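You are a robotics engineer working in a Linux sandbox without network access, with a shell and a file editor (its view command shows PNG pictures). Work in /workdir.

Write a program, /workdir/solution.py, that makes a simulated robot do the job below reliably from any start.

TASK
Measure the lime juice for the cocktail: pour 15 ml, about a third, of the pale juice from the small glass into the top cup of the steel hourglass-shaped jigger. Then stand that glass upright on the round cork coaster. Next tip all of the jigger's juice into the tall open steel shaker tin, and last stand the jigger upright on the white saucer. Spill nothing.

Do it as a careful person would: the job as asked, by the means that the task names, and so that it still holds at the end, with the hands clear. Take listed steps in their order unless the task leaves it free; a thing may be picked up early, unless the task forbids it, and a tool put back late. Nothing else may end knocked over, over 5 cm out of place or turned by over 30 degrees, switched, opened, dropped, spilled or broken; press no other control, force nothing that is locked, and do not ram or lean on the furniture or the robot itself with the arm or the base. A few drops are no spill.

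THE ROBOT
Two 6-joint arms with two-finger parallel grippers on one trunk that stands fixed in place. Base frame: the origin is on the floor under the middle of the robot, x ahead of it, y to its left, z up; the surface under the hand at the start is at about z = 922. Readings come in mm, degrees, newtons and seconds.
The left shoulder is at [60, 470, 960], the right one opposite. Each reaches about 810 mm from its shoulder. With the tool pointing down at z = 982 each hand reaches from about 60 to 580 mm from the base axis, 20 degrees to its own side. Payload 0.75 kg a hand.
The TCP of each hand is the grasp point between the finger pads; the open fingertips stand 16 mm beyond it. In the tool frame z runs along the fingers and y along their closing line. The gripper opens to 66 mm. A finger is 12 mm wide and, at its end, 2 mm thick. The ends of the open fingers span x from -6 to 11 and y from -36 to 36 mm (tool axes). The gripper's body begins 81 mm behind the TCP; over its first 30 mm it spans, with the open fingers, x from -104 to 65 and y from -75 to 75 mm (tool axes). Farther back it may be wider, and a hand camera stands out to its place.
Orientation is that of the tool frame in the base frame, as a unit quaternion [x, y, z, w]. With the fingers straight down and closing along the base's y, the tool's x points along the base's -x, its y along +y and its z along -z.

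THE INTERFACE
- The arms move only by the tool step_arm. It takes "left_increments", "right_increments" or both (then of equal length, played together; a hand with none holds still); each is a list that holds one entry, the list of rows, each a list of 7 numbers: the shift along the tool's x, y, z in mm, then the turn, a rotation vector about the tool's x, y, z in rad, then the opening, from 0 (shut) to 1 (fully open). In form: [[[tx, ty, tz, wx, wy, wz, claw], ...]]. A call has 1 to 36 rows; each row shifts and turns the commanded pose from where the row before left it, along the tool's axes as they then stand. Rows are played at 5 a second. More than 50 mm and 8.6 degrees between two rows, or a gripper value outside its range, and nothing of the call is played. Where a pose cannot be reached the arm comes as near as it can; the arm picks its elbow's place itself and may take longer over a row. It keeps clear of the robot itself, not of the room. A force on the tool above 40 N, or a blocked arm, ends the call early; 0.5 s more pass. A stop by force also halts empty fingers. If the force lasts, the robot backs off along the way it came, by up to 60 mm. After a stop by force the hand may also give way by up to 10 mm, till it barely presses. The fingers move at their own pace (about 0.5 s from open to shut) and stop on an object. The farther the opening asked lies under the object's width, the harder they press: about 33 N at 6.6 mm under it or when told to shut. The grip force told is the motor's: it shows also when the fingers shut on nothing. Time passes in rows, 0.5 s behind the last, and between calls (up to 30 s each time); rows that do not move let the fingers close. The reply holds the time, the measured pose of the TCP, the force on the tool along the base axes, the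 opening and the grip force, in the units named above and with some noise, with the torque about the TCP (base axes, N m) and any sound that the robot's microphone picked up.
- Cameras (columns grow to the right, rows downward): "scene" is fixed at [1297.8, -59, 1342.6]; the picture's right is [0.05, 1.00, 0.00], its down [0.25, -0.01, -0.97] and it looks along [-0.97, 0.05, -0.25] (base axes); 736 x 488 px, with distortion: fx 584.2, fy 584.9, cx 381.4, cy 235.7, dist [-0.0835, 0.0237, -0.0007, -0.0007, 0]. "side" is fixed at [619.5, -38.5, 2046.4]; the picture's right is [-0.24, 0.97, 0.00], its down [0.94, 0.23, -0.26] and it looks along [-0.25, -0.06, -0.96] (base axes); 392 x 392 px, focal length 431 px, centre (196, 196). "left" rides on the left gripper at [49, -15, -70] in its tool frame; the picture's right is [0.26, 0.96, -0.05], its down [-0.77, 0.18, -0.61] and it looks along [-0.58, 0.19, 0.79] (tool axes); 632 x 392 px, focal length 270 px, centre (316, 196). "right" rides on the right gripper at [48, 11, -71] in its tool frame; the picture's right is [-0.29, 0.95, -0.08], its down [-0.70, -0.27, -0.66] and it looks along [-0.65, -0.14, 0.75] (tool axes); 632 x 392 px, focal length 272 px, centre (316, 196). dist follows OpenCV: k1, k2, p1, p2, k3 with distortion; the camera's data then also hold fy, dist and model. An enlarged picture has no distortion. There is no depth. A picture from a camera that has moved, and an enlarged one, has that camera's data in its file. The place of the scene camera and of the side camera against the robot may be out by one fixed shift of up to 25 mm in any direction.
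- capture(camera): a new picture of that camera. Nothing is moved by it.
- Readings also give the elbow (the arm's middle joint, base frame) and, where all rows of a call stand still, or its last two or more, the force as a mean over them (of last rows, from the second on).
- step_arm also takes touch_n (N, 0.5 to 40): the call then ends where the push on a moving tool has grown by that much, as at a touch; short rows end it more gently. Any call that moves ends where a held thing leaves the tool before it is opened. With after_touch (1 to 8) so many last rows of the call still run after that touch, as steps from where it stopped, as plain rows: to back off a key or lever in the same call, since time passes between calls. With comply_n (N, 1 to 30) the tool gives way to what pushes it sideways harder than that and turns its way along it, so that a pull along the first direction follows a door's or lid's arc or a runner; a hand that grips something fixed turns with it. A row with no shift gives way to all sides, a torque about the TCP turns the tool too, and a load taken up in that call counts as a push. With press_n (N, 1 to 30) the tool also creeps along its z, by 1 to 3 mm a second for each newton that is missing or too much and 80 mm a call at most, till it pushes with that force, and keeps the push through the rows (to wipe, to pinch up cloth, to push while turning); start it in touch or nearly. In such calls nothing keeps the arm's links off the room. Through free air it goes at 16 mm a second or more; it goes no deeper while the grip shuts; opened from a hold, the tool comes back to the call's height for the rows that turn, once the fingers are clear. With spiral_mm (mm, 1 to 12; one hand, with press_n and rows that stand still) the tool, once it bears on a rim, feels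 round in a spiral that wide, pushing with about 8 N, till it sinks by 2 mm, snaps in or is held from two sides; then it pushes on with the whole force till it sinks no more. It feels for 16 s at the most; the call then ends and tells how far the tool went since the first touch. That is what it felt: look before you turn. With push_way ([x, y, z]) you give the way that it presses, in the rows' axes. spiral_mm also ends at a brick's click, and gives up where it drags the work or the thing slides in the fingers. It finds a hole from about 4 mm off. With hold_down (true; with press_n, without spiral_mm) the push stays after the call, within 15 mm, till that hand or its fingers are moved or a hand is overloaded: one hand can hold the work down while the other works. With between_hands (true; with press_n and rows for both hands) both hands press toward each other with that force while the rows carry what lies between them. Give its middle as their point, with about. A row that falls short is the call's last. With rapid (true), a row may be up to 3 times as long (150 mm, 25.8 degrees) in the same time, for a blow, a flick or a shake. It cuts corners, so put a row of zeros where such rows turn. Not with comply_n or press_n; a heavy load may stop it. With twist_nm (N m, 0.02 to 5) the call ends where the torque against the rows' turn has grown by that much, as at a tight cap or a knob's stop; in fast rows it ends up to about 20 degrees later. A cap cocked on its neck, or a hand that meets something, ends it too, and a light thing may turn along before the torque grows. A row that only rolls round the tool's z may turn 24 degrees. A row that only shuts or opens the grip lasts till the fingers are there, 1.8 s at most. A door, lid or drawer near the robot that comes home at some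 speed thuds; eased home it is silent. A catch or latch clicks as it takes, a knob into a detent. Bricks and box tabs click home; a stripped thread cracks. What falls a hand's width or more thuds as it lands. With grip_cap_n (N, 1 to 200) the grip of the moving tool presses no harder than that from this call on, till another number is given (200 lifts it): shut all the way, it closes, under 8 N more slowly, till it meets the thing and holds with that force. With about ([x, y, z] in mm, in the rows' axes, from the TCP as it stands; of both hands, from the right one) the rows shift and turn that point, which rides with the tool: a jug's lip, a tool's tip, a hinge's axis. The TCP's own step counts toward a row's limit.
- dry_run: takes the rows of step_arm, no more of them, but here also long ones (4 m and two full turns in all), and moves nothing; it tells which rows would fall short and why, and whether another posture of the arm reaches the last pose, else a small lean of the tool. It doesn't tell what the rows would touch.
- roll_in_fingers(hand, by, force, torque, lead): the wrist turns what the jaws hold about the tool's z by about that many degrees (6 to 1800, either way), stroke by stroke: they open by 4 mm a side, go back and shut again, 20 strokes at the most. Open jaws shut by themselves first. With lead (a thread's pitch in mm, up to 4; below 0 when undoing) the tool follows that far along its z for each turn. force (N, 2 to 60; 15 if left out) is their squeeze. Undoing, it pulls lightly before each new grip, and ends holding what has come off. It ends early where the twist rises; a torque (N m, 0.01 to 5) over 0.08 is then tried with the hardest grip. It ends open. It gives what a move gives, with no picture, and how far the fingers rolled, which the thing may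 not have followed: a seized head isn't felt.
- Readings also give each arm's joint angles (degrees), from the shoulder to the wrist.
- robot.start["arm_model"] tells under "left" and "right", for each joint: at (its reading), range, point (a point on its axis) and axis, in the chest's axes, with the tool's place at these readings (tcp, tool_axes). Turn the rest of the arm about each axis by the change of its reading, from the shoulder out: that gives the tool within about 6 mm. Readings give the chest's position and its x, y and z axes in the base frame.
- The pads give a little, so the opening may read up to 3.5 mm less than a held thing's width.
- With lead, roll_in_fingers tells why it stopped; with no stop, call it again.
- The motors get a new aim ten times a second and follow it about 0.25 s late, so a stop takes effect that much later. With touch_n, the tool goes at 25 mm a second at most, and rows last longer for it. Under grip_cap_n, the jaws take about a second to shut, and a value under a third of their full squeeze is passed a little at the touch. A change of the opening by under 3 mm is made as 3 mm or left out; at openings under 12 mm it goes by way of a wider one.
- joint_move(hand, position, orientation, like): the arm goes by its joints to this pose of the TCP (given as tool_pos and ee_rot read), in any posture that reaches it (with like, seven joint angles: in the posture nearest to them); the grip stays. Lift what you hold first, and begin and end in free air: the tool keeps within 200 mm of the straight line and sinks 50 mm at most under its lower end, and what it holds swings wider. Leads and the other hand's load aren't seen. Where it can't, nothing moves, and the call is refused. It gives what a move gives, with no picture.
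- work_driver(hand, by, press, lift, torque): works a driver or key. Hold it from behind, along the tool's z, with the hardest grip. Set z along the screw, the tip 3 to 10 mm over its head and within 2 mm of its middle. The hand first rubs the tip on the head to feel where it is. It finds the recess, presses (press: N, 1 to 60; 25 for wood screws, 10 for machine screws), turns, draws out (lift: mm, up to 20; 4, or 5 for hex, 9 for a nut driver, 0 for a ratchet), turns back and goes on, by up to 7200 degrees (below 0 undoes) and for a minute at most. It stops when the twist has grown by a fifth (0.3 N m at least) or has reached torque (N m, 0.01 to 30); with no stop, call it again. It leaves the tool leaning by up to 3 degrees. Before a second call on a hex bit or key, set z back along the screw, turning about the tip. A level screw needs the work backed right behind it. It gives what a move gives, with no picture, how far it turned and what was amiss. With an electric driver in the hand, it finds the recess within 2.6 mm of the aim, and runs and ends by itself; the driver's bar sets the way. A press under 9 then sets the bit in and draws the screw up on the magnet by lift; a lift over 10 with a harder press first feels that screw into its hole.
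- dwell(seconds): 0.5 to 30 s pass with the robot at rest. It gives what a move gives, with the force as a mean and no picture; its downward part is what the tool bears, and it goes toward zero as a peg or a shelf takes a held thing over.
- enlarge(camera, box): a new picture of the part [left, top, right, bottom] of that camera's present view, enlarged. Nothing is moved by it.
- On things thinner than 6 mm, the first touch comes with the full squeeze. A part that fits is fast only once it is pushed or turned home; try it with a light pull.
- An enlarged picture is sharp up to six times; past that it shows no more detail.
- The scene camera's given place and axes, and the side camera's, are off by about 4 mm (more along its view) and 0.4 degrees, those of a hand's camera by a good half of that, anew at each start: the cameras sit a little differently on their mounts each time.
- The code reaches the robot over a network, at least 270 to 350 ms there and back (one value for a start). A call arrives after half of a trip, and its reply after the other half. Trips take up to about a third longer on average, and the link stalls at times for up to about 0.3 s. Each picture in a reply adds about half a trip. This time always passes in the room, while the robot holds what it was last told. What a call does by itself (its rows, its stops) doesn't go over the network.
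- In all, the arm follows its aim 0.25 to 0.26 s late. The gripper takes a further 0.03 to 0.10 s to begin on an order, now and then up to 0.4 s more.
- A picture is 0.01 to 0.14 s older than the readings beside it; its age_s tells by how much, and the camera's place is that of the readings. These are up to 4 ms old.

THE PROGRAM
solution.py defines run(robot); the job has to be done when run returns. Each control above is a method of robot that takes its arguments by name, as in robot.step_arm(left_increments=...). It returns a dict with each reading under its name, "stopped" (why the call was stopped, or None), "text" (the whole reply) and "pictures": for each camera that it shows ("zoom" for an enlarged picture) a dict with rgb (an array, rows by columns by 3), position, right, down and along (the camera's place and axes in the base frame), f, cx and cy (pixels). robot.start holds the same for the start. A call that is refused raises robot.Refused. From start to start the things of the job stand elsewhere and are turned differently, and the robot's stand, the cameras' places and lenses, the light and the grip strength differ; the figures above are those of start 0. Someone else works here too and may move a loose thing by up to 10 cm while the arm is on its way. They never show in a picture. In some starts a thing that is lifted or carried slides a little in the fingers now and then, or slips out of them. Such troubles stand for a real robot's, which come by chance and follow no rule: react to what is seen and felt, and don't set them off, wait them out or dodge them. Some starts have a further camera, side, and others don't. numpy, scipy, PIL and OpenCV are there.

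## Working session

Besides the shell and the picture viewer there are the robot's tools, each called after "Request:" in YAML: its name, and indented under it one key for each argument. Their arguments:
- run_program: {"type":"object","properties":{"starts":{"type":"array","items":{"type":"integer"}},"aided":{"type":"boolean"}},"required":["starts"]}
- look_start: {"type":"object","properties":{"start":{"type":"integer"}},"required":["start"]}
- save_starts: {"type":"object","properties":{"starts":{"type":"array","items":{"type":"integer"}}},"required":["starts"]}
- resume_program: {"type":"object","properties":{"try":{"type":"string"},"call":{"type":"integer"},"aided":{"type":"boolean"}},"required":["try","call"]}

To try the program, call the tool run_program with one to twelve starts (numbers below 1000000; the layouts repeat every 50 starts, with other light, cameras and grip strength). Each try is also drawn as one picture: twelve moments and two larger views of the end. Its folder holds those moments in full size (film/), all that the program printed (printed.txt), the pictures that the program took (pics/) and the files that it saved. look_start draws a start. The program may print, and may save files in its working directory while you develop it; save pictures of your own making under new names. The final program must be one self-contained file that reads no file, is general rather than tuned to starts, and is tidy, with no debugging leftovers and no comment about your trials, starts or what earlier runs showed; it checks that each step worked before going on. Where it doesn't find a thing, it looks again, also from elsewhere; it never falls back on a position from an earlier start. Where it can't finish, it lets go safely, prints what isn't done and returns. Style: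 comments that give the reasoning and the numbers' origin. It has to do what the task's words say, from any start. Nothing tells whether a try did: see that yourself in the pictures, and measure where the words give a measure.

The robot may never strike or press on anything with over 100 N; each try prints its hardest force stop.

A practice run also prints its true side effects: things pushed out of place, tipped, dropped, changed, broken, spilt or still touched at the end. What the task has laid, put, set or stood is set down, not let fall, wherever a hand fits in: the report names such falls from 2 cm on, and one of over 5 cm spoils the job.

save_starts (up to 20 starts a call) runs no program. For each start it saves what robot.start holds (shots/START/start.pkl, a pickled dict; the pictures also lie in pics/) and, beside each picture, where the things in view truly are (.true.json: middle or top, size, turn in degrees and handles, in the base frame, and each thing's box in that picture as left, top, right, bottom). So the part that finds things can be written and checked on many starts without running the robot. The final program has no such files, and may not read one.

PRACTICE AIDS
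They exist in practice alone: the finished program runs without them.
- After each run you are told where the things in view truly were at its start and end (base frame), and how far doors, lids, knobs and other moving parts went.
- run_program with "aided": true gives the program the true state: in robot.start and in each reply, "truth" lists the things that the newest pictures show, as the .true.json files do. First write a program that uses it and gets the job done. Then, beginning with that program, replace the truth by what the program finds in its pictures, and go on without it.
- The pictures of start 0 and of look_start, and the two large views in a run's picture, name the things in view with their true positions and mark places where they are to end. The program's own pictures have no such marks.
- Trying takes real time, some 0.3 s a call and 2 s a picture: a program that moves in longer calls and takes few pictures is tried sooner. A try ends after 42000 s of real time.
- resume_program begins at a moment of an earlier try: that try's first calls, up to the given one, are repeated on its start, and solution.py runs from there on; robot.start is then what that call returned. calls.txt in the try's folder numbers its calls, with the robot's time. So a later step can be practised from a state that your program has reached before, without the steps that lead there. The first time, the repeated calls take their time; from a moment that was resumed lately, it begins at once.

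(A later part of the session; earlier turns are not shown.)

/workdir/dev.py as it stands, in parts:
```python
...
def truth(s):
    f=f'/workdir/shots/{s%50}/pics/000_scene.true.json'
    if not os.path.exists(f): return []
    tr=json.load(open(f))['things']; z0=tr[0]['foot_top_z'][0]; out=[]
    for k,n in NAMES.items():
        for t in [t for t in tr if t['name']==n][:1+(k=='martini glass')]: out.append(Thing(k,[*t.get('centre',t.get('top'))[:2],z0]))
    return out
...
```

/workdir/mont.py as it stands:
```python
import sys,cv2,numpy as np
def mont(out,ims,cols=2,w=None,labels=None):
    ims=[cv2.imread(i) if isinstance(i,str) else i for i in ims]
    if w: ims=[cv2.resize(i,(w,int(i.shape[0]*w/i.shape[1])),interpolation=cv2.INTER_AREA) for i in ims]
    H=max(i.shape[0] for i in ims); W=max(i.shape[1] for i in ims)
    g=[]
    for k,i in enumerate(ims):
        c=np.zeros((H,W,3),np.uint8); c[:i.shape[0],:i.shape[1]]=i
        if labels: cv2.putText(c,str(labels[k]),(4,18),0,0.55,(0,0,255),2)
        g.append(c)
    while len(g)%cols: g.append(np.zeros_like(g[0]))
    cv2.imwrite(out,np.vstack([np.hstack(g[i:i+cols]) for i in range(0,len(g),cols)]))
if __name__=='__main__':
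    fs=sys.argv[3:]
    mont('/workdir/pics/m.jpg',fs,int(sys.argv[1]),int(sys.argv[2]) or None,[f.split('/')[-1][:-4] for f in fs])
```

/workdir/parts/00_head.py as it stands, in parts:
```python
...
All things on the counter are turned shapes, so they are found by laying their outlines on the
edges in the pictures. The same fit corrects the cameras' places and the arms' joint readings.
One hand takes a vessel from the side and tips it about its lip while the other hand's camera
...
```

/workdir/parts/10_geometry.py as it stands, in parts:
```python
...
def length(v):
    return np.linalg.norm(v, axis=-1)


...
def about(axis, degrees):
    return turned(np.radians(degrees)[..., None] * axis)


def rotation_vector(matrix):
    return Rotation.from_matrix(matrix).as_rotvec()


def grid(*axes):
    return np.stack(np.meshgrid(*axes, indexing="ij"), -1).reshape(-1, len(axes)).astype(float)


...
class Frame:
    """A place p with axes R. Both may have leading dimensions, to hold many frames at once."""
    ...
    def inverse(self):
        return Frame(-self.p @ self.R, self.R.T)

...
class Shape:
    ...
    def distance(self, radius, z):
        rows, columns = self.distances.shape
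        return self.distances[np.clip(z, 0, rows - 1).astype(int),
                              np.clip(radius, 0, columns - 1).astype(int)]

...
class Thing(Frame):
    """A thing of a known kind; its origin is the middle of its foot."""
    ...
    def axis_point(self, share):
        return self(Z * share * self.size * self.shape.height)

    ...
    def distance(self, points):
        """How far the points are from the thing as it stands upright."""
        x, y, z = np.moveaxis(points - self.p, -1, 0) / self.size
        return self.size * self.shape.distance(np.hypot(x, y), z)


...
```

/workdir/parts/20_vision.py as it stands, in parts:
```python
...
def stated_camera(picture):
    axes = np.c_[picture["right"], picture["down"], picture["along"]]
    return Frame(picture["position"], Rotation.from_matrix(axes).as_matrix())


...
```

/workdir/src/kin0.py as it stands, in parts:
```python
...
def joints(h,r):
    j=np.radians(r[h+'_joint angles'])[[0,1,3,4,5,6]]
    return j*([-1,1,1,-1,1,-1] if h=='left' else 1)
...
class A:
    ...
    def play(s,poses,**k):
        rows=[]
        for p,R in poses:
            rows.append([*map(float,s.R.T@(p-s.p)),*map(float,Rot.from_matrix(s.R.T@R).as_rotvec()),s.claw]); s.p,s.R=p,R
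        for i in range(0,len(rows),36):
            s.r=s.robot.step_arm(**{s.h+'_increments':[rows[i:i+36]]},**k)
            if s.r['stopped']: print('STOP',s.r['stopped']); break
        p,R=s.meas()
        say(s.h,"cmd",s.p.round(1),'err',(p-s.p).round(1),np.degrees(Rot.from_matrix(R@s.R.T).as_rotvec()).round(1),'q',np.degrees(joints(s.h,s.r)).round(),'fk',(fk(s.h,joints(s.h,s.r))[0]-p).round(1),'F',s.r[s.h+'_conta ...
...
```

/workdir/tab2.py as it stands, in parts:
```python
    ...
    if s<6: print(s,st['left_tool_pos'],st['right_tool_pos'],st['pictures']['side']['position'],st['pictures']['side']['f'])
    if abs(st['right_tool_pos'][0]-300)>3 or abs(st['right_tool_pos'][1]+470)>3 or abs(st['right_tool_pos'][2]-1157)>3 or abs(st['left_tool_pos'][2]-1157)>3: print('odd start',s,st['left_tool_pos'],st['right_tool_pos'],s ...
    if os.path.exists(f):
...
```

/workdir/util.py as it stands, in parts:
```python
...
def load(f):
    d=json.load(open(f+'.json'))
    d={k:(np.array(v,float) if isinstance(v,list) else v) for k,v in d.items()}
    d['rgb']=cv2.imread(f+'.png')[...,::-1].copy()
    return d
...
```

```bash
cd /workdir && cat > parts/30_arm.py <<'EOF'

# ---------------------------------------------------------------------------------------------
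# The arms
# ---------------------------------------------------------------------------------------------

# From robot.start["arm_model"]. The upper arm is cranked: 300 mm up and 60 mm ahead.
UPPER_ARM, CRANK, FOREARM, HAND = 305.9, 11.31, 300.0, 199.7
FULL_OPENING = 66.0
# Reading less command for each joint while it turns down (first row) and up (second row):
# friction holds it back, and gravity draws the shoulder forward. Each move updates these.
LAGS = np.array([[0.15, 1.2, 0.4, 0.2, 0.2, 0.2], [-0.15, 0.1, -0.3, -0.2, -0.2, -0.2]])
# How far the readings may be out: six joints in degrees, then the shoulder's place in mm.
ERROR_SIZES = np.array([1, 1.2, 1.2, 2, 2.5, 2, 12, 12, 12])
# Speeds in mm and degrees a second. At CARRYING, a stop within 0.2 s tilts the juice by 3 degrees.
TRAVELLING, CARRYING, CREEPING = (170, 36), (100, 25), (40, 12)


class Trouble(Exception):
    """A step did not work out."""


def links(shoulder, q):
    """Elbow, wrist and tool frame at the joint angles q."""
    waist, upper, lower, roll, bend, twist = np.moveaxis(q, -1, 0)
    elbow = shoulder + UPPER_ARM * (about(Z, waist) @ about(Y, upper + CRANK))[..., 2]
    axes = about(Z, waist) @ about(Y, upper + lower)
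    wrist = elbow + FOREARM * axes[..., 2]
    axes = axes @ about(Z, roll) @ about(Y, bend) @ about(Z, twist)
    return elbow, wrist, Frame(wrist + HAND * axes[..., 2], axes)


def joint_angles(shoulder, tool):
    """The inverse of links, with the elbow up. Beyond its reach the arm comes out straight."""
    x, y, z = np.moveaxis(tool(-HAND * Z) - shoulder, -1, 0)
    out, span = np.hypot(x, y), np.sqrt(x * x + y * y + z * z)
    cosine = (UPPER_ARM ** 2 + span ** 2 - FOREARM ** 2) / (2 * UPPER_ARM * span)
    upper = np.arctan2(out, z) - np.arccos(np.clip(cosine, -1, 1))
    lower = np.arctan2(out - UPPER_ARM * np.sin(upper), z - UPPER_ARM * np.cos(upper))
    waist, upper, lower = np.degrees([np.arctan2(y, x), upper, lower])
    hand = (about(Z, waist) @ about(Y, lower)).swapaxes(-1, -2) @ tool.R
    wrist = np.degrees([np.arctan2(hand[..., 1, 2], hand[..., 0, 2]),
                        np.arccos(np.clip(hand[..., 2, 2], -1, 1)),
                        np.arctan2(hand[..., 2, 1], -hand[..., 2, 0])])
    return np.stack([waist, upper - CRANK, lower - upper + CRANK, *wrist], -1)


def hand_balls(opening, camera_y):
    """Balls (x, y, z, radius) that cover the hand, in tool axes. The fingers come first."""
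    w = opening / 2
    finger = [(2, w + 1.5, 11, 6), (1, w + 4, -5, 8)]
    finger += [(s * x, w + y, z, r) for s in (1, -1)
               for x, y, z, r in [(8, 9, -22, 9), (13, 14, -38, 11), (14, 17, -60, 14)]]
    body = [(0, y, -90, 20) for y in (-60, -30, 0, 30, 60)]  # the fingers' rail
    body += [(52, camera_y, -80, 14), (30, camera_y, -88, 10), (-12, 0, -120, 36),
             (-62, 0, -120, 28), (-94, 0, -113, 28), (-8, 0, -165, 36)]
    return np.vstack([finger, np.multiply(finger, (1, -1, 1, 1)), body])


FINGER_BALLS, HAND_BALLS = 16, 27


class Arm:
    """One arm. Its methods take and give true joint angles: the readings with errors removed."""

    def __init__(self, robot, side):
        self.robot, self.side, self.reply = robot, side, robot.start
        self.stated_shoulder = np.array([60, 470 if side == "left" else -470, 960.0])
        self.errors, self.sightings = np.zeros(9), []
        self.lags, self.senses = LAGS.copy(), np.zeros(6, int)
        self.command = self.readings - (0, 0.46, 0, 0, 0, 0)  # the shoulder's sag at rest
        self.opening = FULL_OPENING
        self.mount = self.stated_tool(self.readings).inverse() @ stated_camera(
            robot.start["pictures"][side])
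        self.load = self.grip = None  # the thing that is held, and its frame in tool axes

    @property
    def readings(self):
        q = np.delete(self.reply[self.side + "_joint angles"], 2)  # the third is a dummy
        return q * (-1, 1, 1, -1, 1, -1) if self.side == "left" else q

    @property
    def width(self):
        return self.reply[self.side + "_width"]

    @property
    def joints(self):
        return self.readings + self.errors[:6]

    @property
    def shoulder(self):
        return self.stated_shoulder + self.errors[6:]

    @property
    def tool(self):
        return links(self.shoulder, self.joints)[2]

    def stated_tool(self, q):
        return links(self.stated_shoulder, q)[2]

    def solve(self, tool):
        return joint_angles(self.shoulder, tool)

    def balls(self, q, opening):
        """Centres and radii of balls that cover the hand, the forearm and the elbow."""
        elbow, wrist, tool = links(self.shoulder, q[..., None, :])
        hand = hand_balls(opening, self.mount.p[1])
        forearm = wrist + np.linspace(0, 1, 7)[:, None] * (elbow - wrist)
        return np.concatenate([tool(hand[:, :3]), forearm], -2), np.r_[hand[:, 3], [40] * 7]

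    def calibrate(self, camera, depth):
        """Learn the errors from where the hand camera was seen to be, by things at that depth.

        They change a little with the posture (2 mm, 0.4 degrees), so the last sighting leads.
        """
        self.sightings.append((self.readings, camera, depth * Z))

        def misfit(sizes):
            errors, parts = sizes * ERROR_SIZES, [sizes]
            for readings, seen, point in self.sightings:
                told = links(self.stated_shoulder + errors[6:], readings + errors[:6])[2]
                told = told @ self.mount
                parts.append(np.r_[(told(point) - seen(point)) / 2,
                                   np.degrees(rotation_vector(told.R @ seen.R.T)) / 0.4])
            parts[-1] *= (8, 8, 8, 3, 3, 3)
            return np.concatenate(parts)

        self.errors = least_squares(misfit, self.errors / ERROR_SIZES).x * ERROR_SIZES

    def play(self, commands, **options):
        """Send joint commands, one for each row of step_arm."""
        tools = self.stated_tool(np.vstack([self.command, commands]))
        back = tools.R[:-1].swapaxes(1, 2)
        rows = np.c_[Frame(ORIGIN, back)(np.diff(tools.p, axis=0)),
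                     rotation_vector(back @ tools.R[1:]),
                     np.full(len(back), self.opening / FULL_OPENING)]
        self.reply = self.robot.step_arm(**{self.side + "_increments": [rows.tolist()]}, **options)
        stopped = self.reply["stopped"]
        self.command = self.readings - self.lags.mean(0) if stopped else commands[-1]
        self.carry_along()
        if stopped:
            raise Trouble(f"the {self.side} arm was stopped: {stopped}")

    def carry_along(self):
        if self.load:
            held = self.tool @ self.grip
            self.load.p, self.load.R = held.p, held.R

    def set_opening(self, opening, rows=4, **options):
        self.opening = opening
        self.play(np.tile(self.command, (rows, 1)), **options)

    def lead(self, path):
        """Play the joint path row by row, each joint's command ahead of it by its lag."""
        commands, last = [], self.joints
        for q in path:
            turning = abs(q - last) > 0.08  # readings come in tenths of a degree
            self.senses = np.where(turning, q > last, self.senses)
            last = np.where(turning, q, last)
            commands.append(q - self.errors[:6] - self.lags[self.senses, range(6)])
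        self.play(np.array(commands + commands[-1:]))
        self.lags[self.senses, range(6)] = self.readings - self.command
        self.lags = np.clip(self.lags, LAGS - 1.5, LAGS + 1.5)  # more than that is no friction

    def follow(self, path, speed):
        """Go along the joint path, starting and ending gently."""
        path = np.vstack([self.joints, path])
        tools = self.stated_tool(path)
        turns = np.degrees(length(rotation_vector(tools.R[1:] @ tools.R[:-1].swapaxes(1, 2))))
        seconds = np.max([length(np.diff(tools.p, axis=0)) / speed[0], turns / speed[1],
                          abs(np.diff(path, axis=0)).max(1) / (1.5 * speed[1])], 0)
        rows = np.r_[0, np.cumsum(5 * seconds + 1e-6)]
        calls = int(rows[-1] / 31) + 1
        share = rows[-1] / calls
        count = int(share) + 4
        pace = np.minimum(np.minimum(np.arange(count), np.arange(count)[::-1]) + 0.5, 3)
        for call in range(calls):
            at = share * (call + np.cumsum(pace) / pace.sum())
            self.lead(np.transpose([np.interp(at, rows, angles) for angles in path.T]))

    def settle(self, q, within=1.0):
        """Close in on the joint angles till the TCP is within so many mm of its aim."""
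        for _ in range(4):
            if length(self.tool.p - links(self.shoulder, q)[2].p) < within:
                return
            self.follow([q], CREEPING)
EOF
cat > parts/40_plan.py <<'EOF'

# ---------------------------------------------------------------------------------------------
# Planning
# ---------------------------------------------------------------------------------------------

# Where a vessel is taken: (height, width). The glass just over its belly, the jigger at its waist.
GRIPS = {"glass": (45, 58), "jigger": (75, 19)}
# A vessel is tipped about the near rim of the one that it fills, so that its wall keeps a gap to
# that rim while its lip hangs over it: (gap, overhang, last tilt). The glass runs from about 55
# degrees on, its lip then 14 mm inside the rim; the jigger from about 35 on, at 17 mm.
POURS = {"glass": (10, 24, 75), "jigger": (10, 45, 105)}
STAND_OFF = 85  # open fingertips are this far back before they close in
LIFT = 45  # clears the saucer's rim, the coaster and the bottle cap
REST = np.array([0.0, -30, 80, 0, 110, 0])  # drawn up, behind the counter's edge


def strain(value, limit, easy):
    """0 where the value is easy, rising without bound toward its limit."""
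    room = np.clip((value - limit) / (easy - limit), 1e-9, 1)
    return 1 / room - 1


IMPOSSIBLE = 1e4  # a strain above this is beyond some limit


def grip_at(vessel, pitch):
    """The vessel's frame in tool axes when the fingers point down at it by the pitch."""
    return Frame(Z * GRIPS[vessel.kind][0] * vessel.size, about(Y, 90 + pitch)).inverse()


def upright(places):
    """Frames from rows of x, y, z and heading."""
    return Frame(places[..., :3], about(Z, places[..., 3]))


def tipped(vessel, target, way, tilt):
    """The vessel's frame as it pours into the target. way: heading, own spin and extra height."""
    heading, spin, rise = np.moveaxis(way, -1, 0)
    gap, overhang, _ = POURS[vessel.kind]
    rim = Frame(target.axis_point(1) + rise[..., None] * Z, about(Z, heading))
    pivot = rim @ Frame(-X * target.shape.r[-1] * target.size, about(Y, tilt))
    lip = vessel.size * np.array([vessel.shape.r[-1], 0, vessel.shape.height])
    return pivot @ Frame((-gap, 0, overhang) - lip, about(Z, spin))


class Planner:
    """Rates and chooses the moves of one arm, empty or with a vessel in a given grip."""

    def __init__(self, arm, things, counter, other=None, vessel=None, grip=None):
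        self.arm, self.counter, self.vessel, self.grip = arm, counter, vessel, grip
        self.things = [thing for thing in things if thing is not vessel]
        self.known = np.array([thing.p[:2] for thing in things if thing.kind in OF_THE_JOB])
        self.opening = GRIPS[vessel.kind][1] if vessel else FULL_OPENING
        self.other = other  # the other arm's balls

    def strain(self, q, target=None):
        """How hard each posture is. The fingers and their load may come close to the target."""
        total = (strain(abs(q[..., 0]), 120, 100) + strain(q[..., 1], 68, 58)
                 + strain(q[..., 1], -80, -60) + strain(q[..., 2], 165, 150)
                 + strain(q[..., 2], 24, 55)  # a stretched arm sags and can't correct
                 + strain(q[..., 4], 12, 28) + strain(q[..., 4], 122, 112)  # nor a straight wrist
                 + strain(abs(q[..., 3]), 170, 150) + strain(abs(q[..., 5]), 171, 160))
        possible = total < IMPOSSIBLE
        total[possible] += self.closeness(q[possible], target)
        return total

    def closeness(self, q, target):
        centres, radii = self.arm.balls(q, self.opening)
        heights = centres[..., 2] - radii - self.counter
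        # Away from the job's things the counter holds others, up to 170 mm tall, that aren't sought.
        hand = centres[:, :HAND_BALLS]
        away = length(hand[:, ::3, None, :2] - self.known).min(2).repeat(3, 1)
        heights[:, :HAND_BALLS] -= np.clip(np.minimum(away - 160, hand[..., 0] - 180), 0, 175)
        total = strain(heights.min(1), 6, 30)
        if self.vessel:
            shape, z = self.vessel.shape, np.linspace(0.12, 0.88, 4) * self.vessel.shape.height
            held = links(self.arm.shoulder, q[:, None])[2] @ self.grip
            centres = np.concatenate([held(z[:, None] * Z), centres], 1)
            radii = np.r_[np.interp(z, shape.z, shape.r) + 4, radii]
        gaps = np.full(len(q), np.inf)
        for thing in self.things:
            distances = thing.distance(centres) - radii
            if thing is target:
                # Its place is checked from close by, so it needs less room.
                distances = distances[:, 4 if self.vessel else FINGER_BALLS:] * 1.5 + 3
            gaps = np.minimum(gaps, distances.min(1))
        if self.other:
            for centre, radius in list(zip(*self.other))[1::2]:
                distances = length(centres[:, ::2] - centre) - radii[::2]
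                gaps = np.minimum(gaps, distances.min(1) - radius - 35)
        return total + 2 * strain(gaps, 5, 40)

    def rate(self, paths, target=None):
        """The strain of each joint path: its worst, and no joint may jump."""
        jumps = abs(np.diff(paths, axis=-2)).max((-1, -2))
        return self.strain(paths, target).max(-1) + strain(jumps, 50, 25)

    def holding(self, frames):
        """The joint angles that put the vessel at these frames."""
        return self.arm.solve(frames @ self.grip.inverse())

    def best_pour(self, target):
        """The least strain of tipping the vessel into the target, and the way to do it."""
        ways = grid(np.arange(-180, 180, 15), np.arange(-105, 106, 15), (0, 12, 25))
        tilts = np.linspace(0, POURS[self.vessel.kind][2], 8)
        strains = self.rate(self.holding(tipped(self.vessel, target, ways[:, None], tilts)), target)
        strains += ways[:, 2] / target.shape.radius * 2  # a long fall may miss a narrow mouth
        return strains.min(), ways[strains.argmin()]

    def route(self, start, goal, posture, spread):
        """An easy joint path between two points of any space that posture turns into joints."""
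        random = np.random.default_rng(0)
        for count in (60, 250, 700):
            nodes = start + random.random((count, 1)) * (goal - start)
            nodes += random.uniform(*spread, nodes.shape) * random.random((count, 1)) ** 0.5
            nodes = np.vstack([start, goal, nodes[self.strain(posture(nodes)) < 3]])
            spans = length((nodes[:, None] - nodes) / np.subtract(*spread))
            a, b = np.nonzero(spans <= np.sort(spans)[:, :12].max(1, keepdims=True))
            ends = np.arange(len(nodes))
            a, b = np.unique(np.sort([np.r_[a, 0 * ends, 0 * ends + 1], np.r_[b, ends, ends]], 0),
                             axis=1)
            paths = posture(np.linspace(nodes[a], nodes[b], 16, axis=1))
            strains = self.strain(paths).mean(1) + strain(abs(np.diff(paths, axis=1)).max((1, 2)), 50, 25)
            costs = np.zeros_like(spans)
            costs[a, b] = np.where(strains < IMPOSSIBLE, 0.1 + spans[a, b] * (1 + 2 * strains), 0)
            total, towards = dijkstra(costs, False, 1, True)
            if np.isfinite(total[0]):
                stops = [0]
                while stops[-1] != 1:
                    stops.append(towards[stops[-1]])
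                path = posture(np.vstack([np.linspace(nodes[i], nodes[j], 40)
                                          for i, j in zip(stops, stops[1:])]))
                strains = self.strain(path)
                if strains.max() < (IMPOSSIBLE if count == 700 else 1 + strains[[0, -1]].max()):
                    return path
        raise Trouble(f"the {self.arm.side} arm has no free way")
EOF
cat > t8.py <<'EOF'
from dev import *
class Fake:
    def __init__(s,k): s.start=pickle.load(open(f'shots/{k}/start.pkl','rb'))
def layout(s):
    T=truth(s)
    if not T: return None
    F=[Thing(k,p) for k,p in pickle.load(open(f'shots/{s}/found.pkl','rb'))]
    for t in T:
        if t.kind!='martini glass':
            F=[f for f in F if f.kind!=t.kind]+[t]
    return F
def stand(arm,things,z,vessel,grip,foot,base=None):
    # approach empty, lift loaded
    ghost=Thing(vessel.kind,foot)
    others=[t for t in things if t is not vessel]
    yaws=np.arange(-180,180,7.5)
    V=Frame(foot,about(Z,yaws[:,None]))
    tool=V@grip.inverse()
    back=arm.solve(tool@Frame(-np.linspace(0,STAND_OFF,5)[:,None]*Z))
    up=arm.solve(Frame(tool.p+np.linspace(0,LIFT,3)[:,None]*Z,tool.R))
    s=Planner(arm,others+[ghost],z).rate(back,ghost)
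    s=np.maximum(s,Planner(arm,others+[ghost],z,None,ghost,grip).rate(up,base))
    return s.min(),yaws[s.argmin()]
if __name__=='__main__':
  for s in range(int(sys.argv[1]),int(sys.argv[2])):
    F=layout(s)
    if not F: continue
    R=Fake(s); D={f.kind:f for f in F}; z=D['glass'].p[2]
    for v,t,b in (('glass','jigger','coaster'),('jigger','tin','saucer')):
        t0=time.time(); res=[]
        for side in ('left','right'):
            arm=Arm(R,side); rr=[]
            for pitch in (10,20,30,40,50,60):
                g=grip_at(D[v],pitch)
                a=stand(arm,F,z,D[v],g,D[v].p); c=stand(arm,F,z,D[v],g,D[b].p+6*Z,D[b])
                p=Planner(arm,F,z,None,D[v],g).best_pour(D[t]) if max(a[0],c[0])<1e4 or pitch==30 else (1e9,ORIGIN)
                rr.append((min(a[0],99)+min(p[0],99)+min(c[0],99),side[0],pitch,a,p,c))
            r=min(rr,key=lambda r:r[0])
            res.append(f"{r[1]} {r[0]:5.1f} p{r[2]} take {min(r[3][0],99):.1f}@{r[3][1]:.0f} pour {min(r[4][0],99):.1f}@{r[4][1].astype(int).tolist()} put {min(r[5][0],99):.1f}@{r[5][1]:.0f}")
        print(s,v[:3],' | '.join(res),f'{time.time()-t0:.1f}s',flush=True)
        D[v].p=D[b].p+6*Z
EOF
(python3 t8.py 0 20 > o1 2>&1 &  python3 t8.py 20 40 > o2 2>&1; wait); cat o1 o2
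```

```text
1 gla l   3.2 p40 take 0.0@-60 pour 2.4@[-135, 45, 0] put 0.8@-22 | r   1.5 p50 take 0.0@0 pour 0.5@[-30, 30, 0] put 0.9@45 0.5s
1 jig l 100.3 p20 take 0.0@-8 pour 99.0@[-105, 45, 0] put 1.3@-15 | r   7.4 p10 take 0.4@0 pour 2.2@[-60, 15, 12] put 4.9@15 0.3s
2 gla l   4.6 p40 take 1.3@-45 pour 2.5@[-135, 45, 0] put 0.8@-15 | r   4.9 p30 take 1.3@-45 pour 2.9@[-30, 45, 0] put 0.7@22 0.3s
2 jig l 198.7 p20 take 0.7@15 pour 99.0@[0, 0, 0] put 99.0@-128 | r 103.1 p30 take 0.1@22 pour 4.0@[-60, 30, 0] put 99.0@-15 0.1s
3 gla l   3.7 p40 take 0.0@-38 pour 2.9@[45, -45, 0] put 0.8@-15 | r   9.9 p30 take 0.2@-22 pour 5.2@[-30, 90, 25] put 4.5@60 0.2s
3 jig l 100.7 p20 take 0.2@8 pour 99.0@[-15, -45, 0] put 1.4@-22 | r  35.8 p10 take 0.6@15 pour 18.3@[-45, 45, 25] put 16.9@30 0.1s
4 gla l   7.0 p30 take 1.1@-30 pour 5.2@[-120, 90, 25] put 0.7@-22 | r   1.3 p30 take 0.2@0 pour 0.4@[-30, 15, 0] put 0.7@15 0.3s
4 jig l 149.7 p20 take 0.0@-30 pour 99.0@[-90, 45, 0] put 50.7@-38 | r   3.1 p20 take 0.0@-30 pour 2.5@[-75, 45, 0] put 0.6@-8 0.2s
5 gla l   7.6 p30 take 0.4@-52 pour 6.5@[30, -75, 25] put 0.7@-38 | r   1.5 p40 take 0.0@-60 pour 0.7@[-45, 30, 0] put 0.8@-30 0.3s
5 jig l 278.4 p30 take 80.4@-38 pour 99.0@[-120, 30, 0] put 99.0@-142 | r   1.5 p50 take 0.3@8 pour 0.3@[120, 0, 0] put 0.8@-8 0.4s
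7 gla l   4.2 p30 take 0.2@-38 pour 3.3@[30, -45, 0] put 0.7@-15 | r   2.0 p30 take 0.2@-38 pour 1.1@[-30, 30, 0] put 0.7@30 0.3s
7 jig l 198.0 p20 take 0.0@-22 pour 99.0@[0, 0, 0] put 99.0@-45 | r   8.3 p10 take 0.4@38 pour 3.0@[-75, 60, 25] put 5.0@8 0.2s
9 gla l   1.3 p60 take 0.2@-52 pour 0.0@[-150, 0, 0] put 1.0@-82 | r   4.6 p40 take 0.0@-8 pour 2.1@[150, -30, 0] put 2.5@98 0.4s
9 jig l  13.3 p10 take 0.4@8 pour 8.2@[15, -90, 25] put 4.7@0 | r   3.0 p20 take 0.0@0 pour 2.1@[-45, 30, 0] put 0.8@0 0.2s
10 gla l   5.0 p30 take 3.4@0 pour 0.9@[-150, 30, 0] put 0.7@-15 | r 100.9 p30 take 0.2@22 pour 1.7@[-30, 30, 0] put 99.0@15 0.2s
10 jig l  99.2 p30 take 0.0@-15 pour 99.0@[15, -30, 0] put 0.2@-15 | r  34.3 p10 take 0.4@68 pour 16.7@[-60, 60, 25] put 17.3@22 0.1s
11 gla l   3.2 p40 take 0.0@-38 pour 2.4@[-135, 45, 0] put 0.8@-15 | r   4.2 p30 take 0.2@-22 pour 2.9@[-30, 45, 0] put 1.0@30 0.3s
11 jig l 100.7 p20 take 0.0@0 pour 99.0@[-90, 45, 0] put 1.7@-22 | r  16.7 p10 take 0.4@0 pour 11.2@[-60, 45, 25] put 5.1@15 0.1s
12 gla l  13.2 p20 take 9.9@0 pour 1.3@[30, -30, 0] put 2.0@-15 | r 101.3 p30 take 1.3@22 pour 0.9@[-30, 30, 0] put 99.0@-30 0.2s
12 jig l 101.1 p20 take 0.0@-30 pour 99.0@[-15, -45, 0] put 2.1@-30 | r   5.6 p20 take 0.0@-15 pour 5.0@[-90, 45, 12] put 0.5@-15 0.3s
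13 gla l   3.9 p30 take 0.2@-30 pour 3.0@[-135, 45, 0] put 0.7@-15 | r   4.8 p30 take 0.2@-30 pour 1.9@[-30, 30, 0] put 2.7@15 0.3s
13 jig l 198.0 p20 take 0.0@-15 pour 99.0@[0, 0, 0] put 99.0@-135 | r 100.9 p30 take 0.0@-8 pour 1.9@[-45, 30, 0] put 99.0@82 0.1s
14 gla l  10.0 p20 take 6.8@-8 pour 1.1@[15, -15, 0] put 2.0@-8 | r   6.3 p30 take 0.2@15 pour 0.3@[-30, 15, 0] put 5.9@8 0.3s
14 jig l  99.2 p30 take 0.0@-30 pour 99.0@[-105, 30, 0] put 0.2@-30 | r  99.0 p30 take 0.0@-15 pour 99.0@[-45, 30, 0] put 0.0@0 0.2s
15 gla l   1.8 p30 take 0.2@-30 pour 0.9@[30, -30, 0] put 0.7@-30 | r   1.5 p30 take 0.2@30 pour 0.6@[-30, 15, 0] put 0.7@15 0.4s
15 jig l 107.0 p10 take 0.4@8 pour 99.0@[-75, 60, 0] put 7.7@-22 | r   8.0 p10 take 0.4@8 pour 1.7@[-60, 45, 25] put 6.0@-8 0.2s
16 gla l   1.7 p40 take 0.2@-38 pour 0.8@[30, -30, 0] put 0.8@-22 | r   1.8 p40 take 0.0@-30 pour 1.0@[-30, 30, 0] put 0.8@38 0.3s
16 jig l  99.1 p30 take 0.0@0 pour 99.0@[15, -30, 0] put 0.1@-15 | r   2.6 p20 take 0.0@0 pour 1.8@[-60, 45, 25] put 0.7@8 0.2s
18 gla l   6.6 p30 take 0.6@-105 pour 5.2@[-135, 90, 25] put 0.7@-22 | r   4.3 p30 take 0.6@-38 pour 3.0@[-60, 30, 0] put 0.7@30 0.3s
18 jig l  99.8 p30 take 0.2@-68 pour 99.0@[15, -30, 0] put 0.5@-22 | r  23.1 p10 take 1.7@-38 pour 16.1@[-60, 60, 12] put 5.4@0 0.1s
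19 gla l   1.6 p40 take 0.1@-30 pour 0.7@[-135, 30, 0] put 0.8@-8 | r 198.1 p40 take 0.1@0 pour 99.0@[0, 0, 0] put 99.0@68 0.3s
19 jig l   2.8 p40 take 0.6@-112 pour 2.1@[-135, 60, 25] put 0.1@-30 | r 200.0 p30 take 99.0@0 pour 2.0@[135, -75, 25] put 99.0@30 0.2s
20 gla l  26.2 p20 take 22.7@-8 pour 1.4@[30, -30, 0] put 2.0@0 | r 102.2 p30 take 0.2@15 pour 2.9@[-30, 45, 0] put 99.0@-30 0.2s
20 jig l  99.9 p20 take 0.0@-22 pour 99.0@[0, -45, 0] put 0.9@-15 | r  16.9 p10 take 0.4@15 pour 2.6@[90, -90, 25] put 13.9@30 0.1s
21 gla l   6.1 p30 take 0.2@-90 pour 5.2@[-150, 90, 25] put 0.7@-30 | r   1.8 p30 take 0.2@-30 pour 0.9@[-45, 30, 0] put 0.7@22 0.4s
21 jig l  23.6 p10 take 1.2@-22 pour 17.9@[-135, 90, 25] put 4.6@-15 | r  15.4 p10 take 1.2@-22 pour 1.8@[-60, 30, 25] put 12.4@8 0.2s
22 gla l   2.3 p30 take 0.6@-30 pour 0.9@[45, -30, 0] put 0.7@-15 | r  12.5 p20 take 5.9@-30 pour 4.4@[-30, 45, 0] put 2.2@38 0.2s
22 jig l  99.1 p30 take 0.0@15 pour 99.0@[0, -30, 0] put 0.1@-22 | r   5.3 p20 take 0.0@15 pour 4.6@[-90, 60, 25] put 0.6@15 0.2s
23 gla l   6.1 p30 take 0.2@-30 pour 5.2@[-150, 90, 25] put 0.7@-22 | r   1.3 p30 take 0.2@22 pour 0.4@[-45, 15, 0] put 0.7@22 0.4s
23 jig l  99.0 p30 take 0.0@-38 pour 99.0@[15, -30, 0] put 0.0@-15 | r   2.4 p30 take 0.0@-30 pour 1.9@[-60, 60, 25] put 0.4@15 0.2s
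24 gla l 101.1 p30 take 99.0@-150 pour 1.4@[30, -30, 0] put 0.7@-15 | r 107.1 p30 take 99.0@38 pour 5.9@[-45, 60, 25] put 2.1@30 0.1s
24 jig l   8.0 p20 take 2.4@15 pour 1.6@[30, -75, 25] put 3.9@-30 | r 103.8 p30 take 3.0@15 pour 1.8@[-45, 30, 0] put 99.0@82 0.1s
25 gla l  15.4 p20 take 9.7@-22 pour 3.7@[15, -45, 25] put 2.0@-30 | r   4.8 p30 take 3.8@-22 pour 0.4@[-30, 15, 0] put 0.7@15 0.4s
25 jig l  99.3 p30 take 0.0@-15 pour 99.0@[0, -30, 0] put 0.3@-22 | r   3.4 p20 take 0.0@-15 pour 2.8@[-60, 30, 0] put 0.6@-8 0.2s
26 gla l   4.7 p30 take 0.6@-38 pour 3.5@[30, -45, 0] put 0.7@-68 | r   2.1 p40 take 0.4@-38 pour 0.9@[-45, 30, 0] put 0.8@45 0.3s
26 jig l  99.2 p30 take 0.0@-30 pour 99.0@[0, -30, 0] put 0.2@-30 | r  64.1 p10 take 0.4@8 pour 58.9@[-75, 45, 25] put 4.9@22 0.2s
27 gla l 198.7 p30 take 99.0@-158 pour 99.0@[-30, -30, 0] put 0.7@-30 | r   0.8 p40 take 0.0@-38 pour 0.0@[-60, 15, 0] put 0.8@-30 0.4s
27 jig l 297.0 p10 take 99.0@-150 pour 99.0@[0, 0, 0] put 99.0@-135 | r   2.8 p20 take 0.0@-8 pour 1.6@[45, -75, 25] put 1.2@-8 0.2s
28 gla l   1.2 p30 take 0.2@-15 pour 0.3@[45, -15, 0] put 0.7@-15 | r 104.7 p30 take 0.2@-15 pour 5.5@[-45, 90, 25] put 99.0@60 0.3s
28 jig l   2.7 p20 take 0.0@8 pour 2.1@[-135, 75, 25] put 0.6@0 | r 198.0 p20 take 0.0@22 pour 99.0@[0, 0, 0] put 99.0@-45 0.1s
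29 gla l   2.9 p30 take 2.1@-30 pour 0.1@[45, -15, 0] put 0.7@-15 | r 106.3 p30 take 2.1@-30 pour 5.2@[120, -90, 25] put 99.0@-22 0.3s
29 jig l   2.8 p20 take 0.6@-8 pour 1.6@[-135, 75, 25] put 0.6@-8 | r 198.6 p20 take 0.6@15 pour 99.0@[0, 0, 0] put 99.0@-38 0.1s
30 gla l  18.0 p20 take 11.6@-38 pour 4.4@[-120, 90, 25] put 2.0@0 | r   0.9 p40 take 0.0@0 pour 0.1@[-15, 15, 0] put 0.8@-8 0.4s
30 jig l 198.5 p50 take 0.5@-52 pour 99.0@[0, 0, 0] put 99.0@-45 | r   7.4 p10 take 0.4@15 pour 1.5@[-60, 15, 25] put 5.6@-30 0.2s
31 gla l   3.3 p30 take 1.0@0 pour 1.6@[-135, 30, 0] put 0.7@-8 | r 104.4 p30 take 1.0@8 pour 4.4@[-30, 45, 0] put 99.0@-30 0.2s
31 jig l 100.0 p20 take 0.0@-15 pour 99.0@[-105, 45, 0] put 1.0@-15 | r 198.0 p20 take 0.0@8 pour 99.0@[0, 0, 0] put 99.0@-45 0.1s
32 gla l   1.3 p50 take 0.0@-90 pour 0.4@[45, -30, 0] put 0.9@-150 | r 198.1 p40 take 0.1@8 pour 99.0@[0, 0, 0] put 99.0@75 0.3s
32 jig l   2.8 p30 take 0.1@-8 pour 2.7@[-150, 75, 25] put 0.0@-8 | r 232.2 p30 take 99.0@38 pour 34.2@[-30, 90, 25] put 99.0@45 0.1s
33 gla l 198.7 p30 take 99.0@-158 pour 99.0@[-90, 30, 0] put 0.7@-30 | r   2.1 p30 take 1.4@-52 pour 0.0@[-60, 0, 0] put 0.7@-22 0.4s
33 jig l 297.0 p10 take 99.0@-150 pour 99.0@[0, 0, 0] put 99.0@-135 | r   3.1 p20 take 0.0@-45 pour 2.2@[-90, 30, 25] put 0.9@-8 0.2s
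34 gla l   1.8 p30 take 1.1@45 pour 0.0@[-75, 0, 0] put 0.7@-38 | r 199.1 p40 take 1.1@52 pour 99.0@[0, 0, 0] put 99.0@-30 0.4s
34 jig l 100.7 p30 take 0.0@-15 pour 1.7@[-120, 30, 0] put 99.0@-60 | r 199.2 p10 take 1.2@45 pour 99.0@[0, 0, 0] put 99.0@-45 0.1s
35 gla l   1.3 p30 take 0.2@-8 pour 0.4@[-135, 15, 0] put 0.7@-68 | r 102.2 p30 take 0.2@-8 pour 2.9@[-30, 45, 0] put 99.0@-30 0.3s
35 jig l  99.4 p30 take 0.0@-22 pour 99.0@[-105, 30, 0] put 0.4@-22 | r 198.0 p20 take 0.0@8 pour 99.0@[0, 0, 0] put 99.0@-45 0.1s
36 gla l   4.7 p30 take 0.5@-45 pour 3.5@[30, -45, 0] put 0.7@-30 | r   1.1 p30 take 0.2@-38 pour 0.2@[-30, 15, 0] put 0.7@0 0.3s
36 jig l 198.3 p50 take 0.3@-45 pour 99.0@[0, 0, 0] put 99.0@-45 | r   7.6 p50 take 0.3@-30 pour 1.3@[-60, 15, 0] put 5.9@45 0.2s
37 gla l 101.0 p30 take 99.0@-150 pour 1.3@[30, -30, 0] put 0.7@-22 | r 120.6 p30 take 99.0@-60 pour 0.9@[-30, 30, 0] put 20.7@8 0.1s
37 jig l   6.1 p20 take 0.1@-8 pour 3.9@[-150, 75, 12] put 2.1@-30 | r   4.3 p40 take 0.1@-8 pour 1.0@[-45, 15, 0] put 3.3@60 0.2s
38 gla l   6.4 p30 take 0.2@-45 pour 5.5@[-135, 90, 25] put 0.7@-22 | r   1.5 p30 take 0.2@-15 pour 0.6@[-45, 15, 0] put 0.7@15 0.3s
38 jig l 198.3 p20 take 0.3@-30 pour 99.0@[0, 0, 0] put 99.0@-135 | r  10.8 p10 take 0.4@0 pour 5.5@[-60, 15, 0] put 4.9@0 0.2s
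```

```bash
cd /workdir && python3 - <<'EOF'
import pickle,numpy as np
st=pickle.load(open('shots/1/start.pkl','rb'))
for k,v in st.items():
    if k not in('pictures','text','arm_model'): print(k,v)
print({k:(v if k!='rgb' else v.shape) for k,v in st['pictures']['left'].items()})
L=pickle.load(open('runs/009_start3/log.pkl','rb'))
for c,p in L['tiles'][:2]+L['tiles'][-4:]: print(c,{k:(v if k!='rgb' else v.shape) for k,v in p.items()})
st=pickle.load(open('shots/3/start.pkl','rb'))
for c in ('side','scene'):print({k:(v if k!='rgb' else v.shape) for k,v in st['pictures'][c].items()})
print([t['name'] for t in L['truth']])
EOF
cat src/exp2.py
```

```text
stopped None
time 0.0
left_tool_pos [299.9, 469.8, 1157.2]
left_ee_rot [-0.001, 1.0, 0.0, -0.004]
left_contact_force [-0.1, -0.8, -0.3]
left_wrist_torque [0.0, -0.01, 0.0]
left_width 65.9
left_grip_force 0.0
left_joint angles [0.1, -19.3, 0.0, 91.0, 0.0, 108.8, 0.1]
left_elbow [17.0, 470.1, 1263.2]
right_tool_pos [300.4, -470.0, 1157.3]
right_ee_rot [-0.001, 1.0, 0.001, -0.004]
right_contact_force [-0.2, -1.0, 0.4]
right_wrist_torque [0.02, -0.02, 0.03]
right_width 65.9
right_grip_force 0.1
right_joint angles [0.0, -19.3, 0.0, 91.0, 0.1, 108.8, -0.2]
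right_elbow [17.1, -470.0, 1263.0]
chest position [-0.0, 0.0, 960.0]
chest axes [[1.0, 0.0, 0.0], [0.0, 1.0, 0.0], [0.0, 0.0, 1.0]]
{'position': array([ 246.2,  458.3, 1232.6]), 'right': array([-0.2532,  0.9674, -0.0062]), 'down': array([0.7919, 0.2108, 0.5731]), 'along': array([ 0.5558,  0.1402, -0.8194]), 'f': 273.9, 'cx': 316.0, 'cy': 196.0, 'age_s': 0.047, 'rgb': (392, 632, 3)}
side {'position': array([ 482.6,  -45.6, 2083.6]), 'right': array([0.2628, 0.9649, 0.    ]), 'down': array([ 0.9636, -0.2625, -0.0504]), 'along': array([-0.0486,  0.0133, -0.9987]), 'f': 1469.5, 'cx': 573.4, 'cy': 573.4, 'age_s': 0.031, 'rgb': (392, 392, 3)}
side {'position': array([ 482.6,  -45.6, 2083.6]), 'right': array([0.2628, 0.9649, 0.    ]), 'down': array([ 0.9636, -0.2625, -0.0504]), 'along': array([-0.0486,  0.0133, -0.9987]), 'f': 1416.6, 'cx': 552.7, 'cy': 197.4, 'age_s': 0.021, 'rgb': (392, 392, 3)}
scene {'position': array([1236.7, -384.7, 1388. ]), 'right': array([0.3222, 0.9467, 0.    ]), 'down': array([ 0.2875, -0.0978, -0.9528]), 'along': array([-0.902 ,  0.3069, -0.3037]), 'f': 1059.9, 'cx': 754.0, 'cy': 474.9, 'age_s': 0.027, 'rgb': (486, 736, 3)}
scene {'position': array([1236.7, -384.7, 1388. ]), 'right': array([0.3222, 0.9467, 0.    ]), 'down': array([ 0.2875, -0.0978, -0.9528]), 'along': array([-0.902 ,  0.3069, -0.3037]), 'f': 1052.7, 'cx': 753.0, 'cy': 4.4, 'age_s': 0.03, 'rgb': (486, 736, 3)}
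scene {'position': array([1236.7, -384.7, 1388. ]), 'right': array([0.3222, 0.9467, 0.    ]), 'down': array([ 0.2875, -0.0978, -0.9528]), 'along': array([-0.902 ,  0.3069, -0.3037]), 'f': 1069.8, 'cx': 39.4, 'cy': 475.1, 'age_s': 0.043, 'rgb': (486, 736, 3)}
scene {'position': array([1236.7, -384.7, 1388. ]), 'right': array([0.3222, 0.9467, 0.    ]), 'down': array([ 0.2875, -0.0978, -0.9528]), 'along': array([-0.902 ,  0.3069, -0.3037]), 'f': 1062.5, 'cx': 40.3, 'cy': 4.4, 'age_s': 0.013, 'rgb': (486, 736, 3)}
{'position': array([ 482.6,  -45.6, 2083.6]), 'right': array([0.2628, 0.9649, 0.    ]), 'down': array([ 0.9636, -0.2625, -0.0504]), 'along': array([-0.0486,  0.0133, -0.9987]), 'f': 502.3, 'cx': 196.0, 'cy': 196.0, 'age_s': 0.034, 'rgb': (392, 392, 3)}
{'position': array([1236.7, -384.7, 1388. ]), 'right': array([0.3222, 0.9467, 0.    ]), 'down': array([ 0.2875, -0.0978, -0.9528]), 'along': array([-0.902 ,  0.3069, -0.3037]), 'f': 583.4, 'cx': 383.1, 'cy': 242.5, 'fy': 583.2, 'dist': array([-1.234e-01,  2.290e-02, -1.500e-03,  1.000e-04,  0.000e+00]), 'model': 'radial', 'age_s': 0.018, 'rgb': (488, 736, 3)}
['lime juice glass', 'jigger', 'coaster', 'shaker tin', 'salt saucer', 'garnish board', 'egg', 'terracotta dish', 'bottle cap', 'lime wheel', 'orange liqueur bottle', 'lime', 'mezcal bottle', 'bottle pourer', 'cutting board', 'martini glass']
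import pickle
def run(robot):
    st=robot.start; T={t['name']:t for t in st['truth']}; log={'truth':st['truth'],'tiles':[],'zooms':[],'hand':[]}
    for cam,n in (('side',3),('scene',2)):
        p=st['pictures'][cam]; H,W=p['rgb'].shape[:2]
        for i in range(n):
            for j in range(n):
                log['tiles'].append((cam,robot.enlarge(camera=cam,box=[max(0,W*i//n-4),max(0,H*j//n-4),min(W,W*(i+1)//n+4),min(H,H*(j+1)//n+4)])['pictures']['zoom']))
        for n,s in [('lime juice glass',60),('jigger',75),('shaker tin',110),('salt saucer',90),('coaster',70)]:
            r=zoom(robot,cam,p,T[n].get('centre',T[n].get('top')),s)
            if r: log['zooms'].append((cam,n,r['pictures']['zoom']))
    a=A(robot,'left')
    a.go([300,470,1250],ori(0,70))
    for q in QS:
        a.go(*fk('left',np.radians(q)))
        log['hand'].append((a.meas(),joints('left',a.r),robot.capture(camera='left')['pictures']['left']))
    pickle.dump(log,open('log.pkl','wb'))

QS=[[-45,9,44,0,117,0],[-55,12,38,0,100,-90],[-58,10,36,0,80,-165],[-40,10,36,0,75,-165],[-22,0,46,0,85,-165],[-58,10,36,0,80,-165],[-55,12,38,0,100,-90],[-45,9,44,0,117,0],[-78,-10,75,20,80,-40],
[-78,-5,97,36,68,-66],[-89,17,83,61,76,-93],[-89,17,83,61,76,-163],[-80,-7,107,49,44,-65],[-80,-7,107,49,44,5],[-78,-10,75,20,80,-40],[-45,9,44,0,117,0]]
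```

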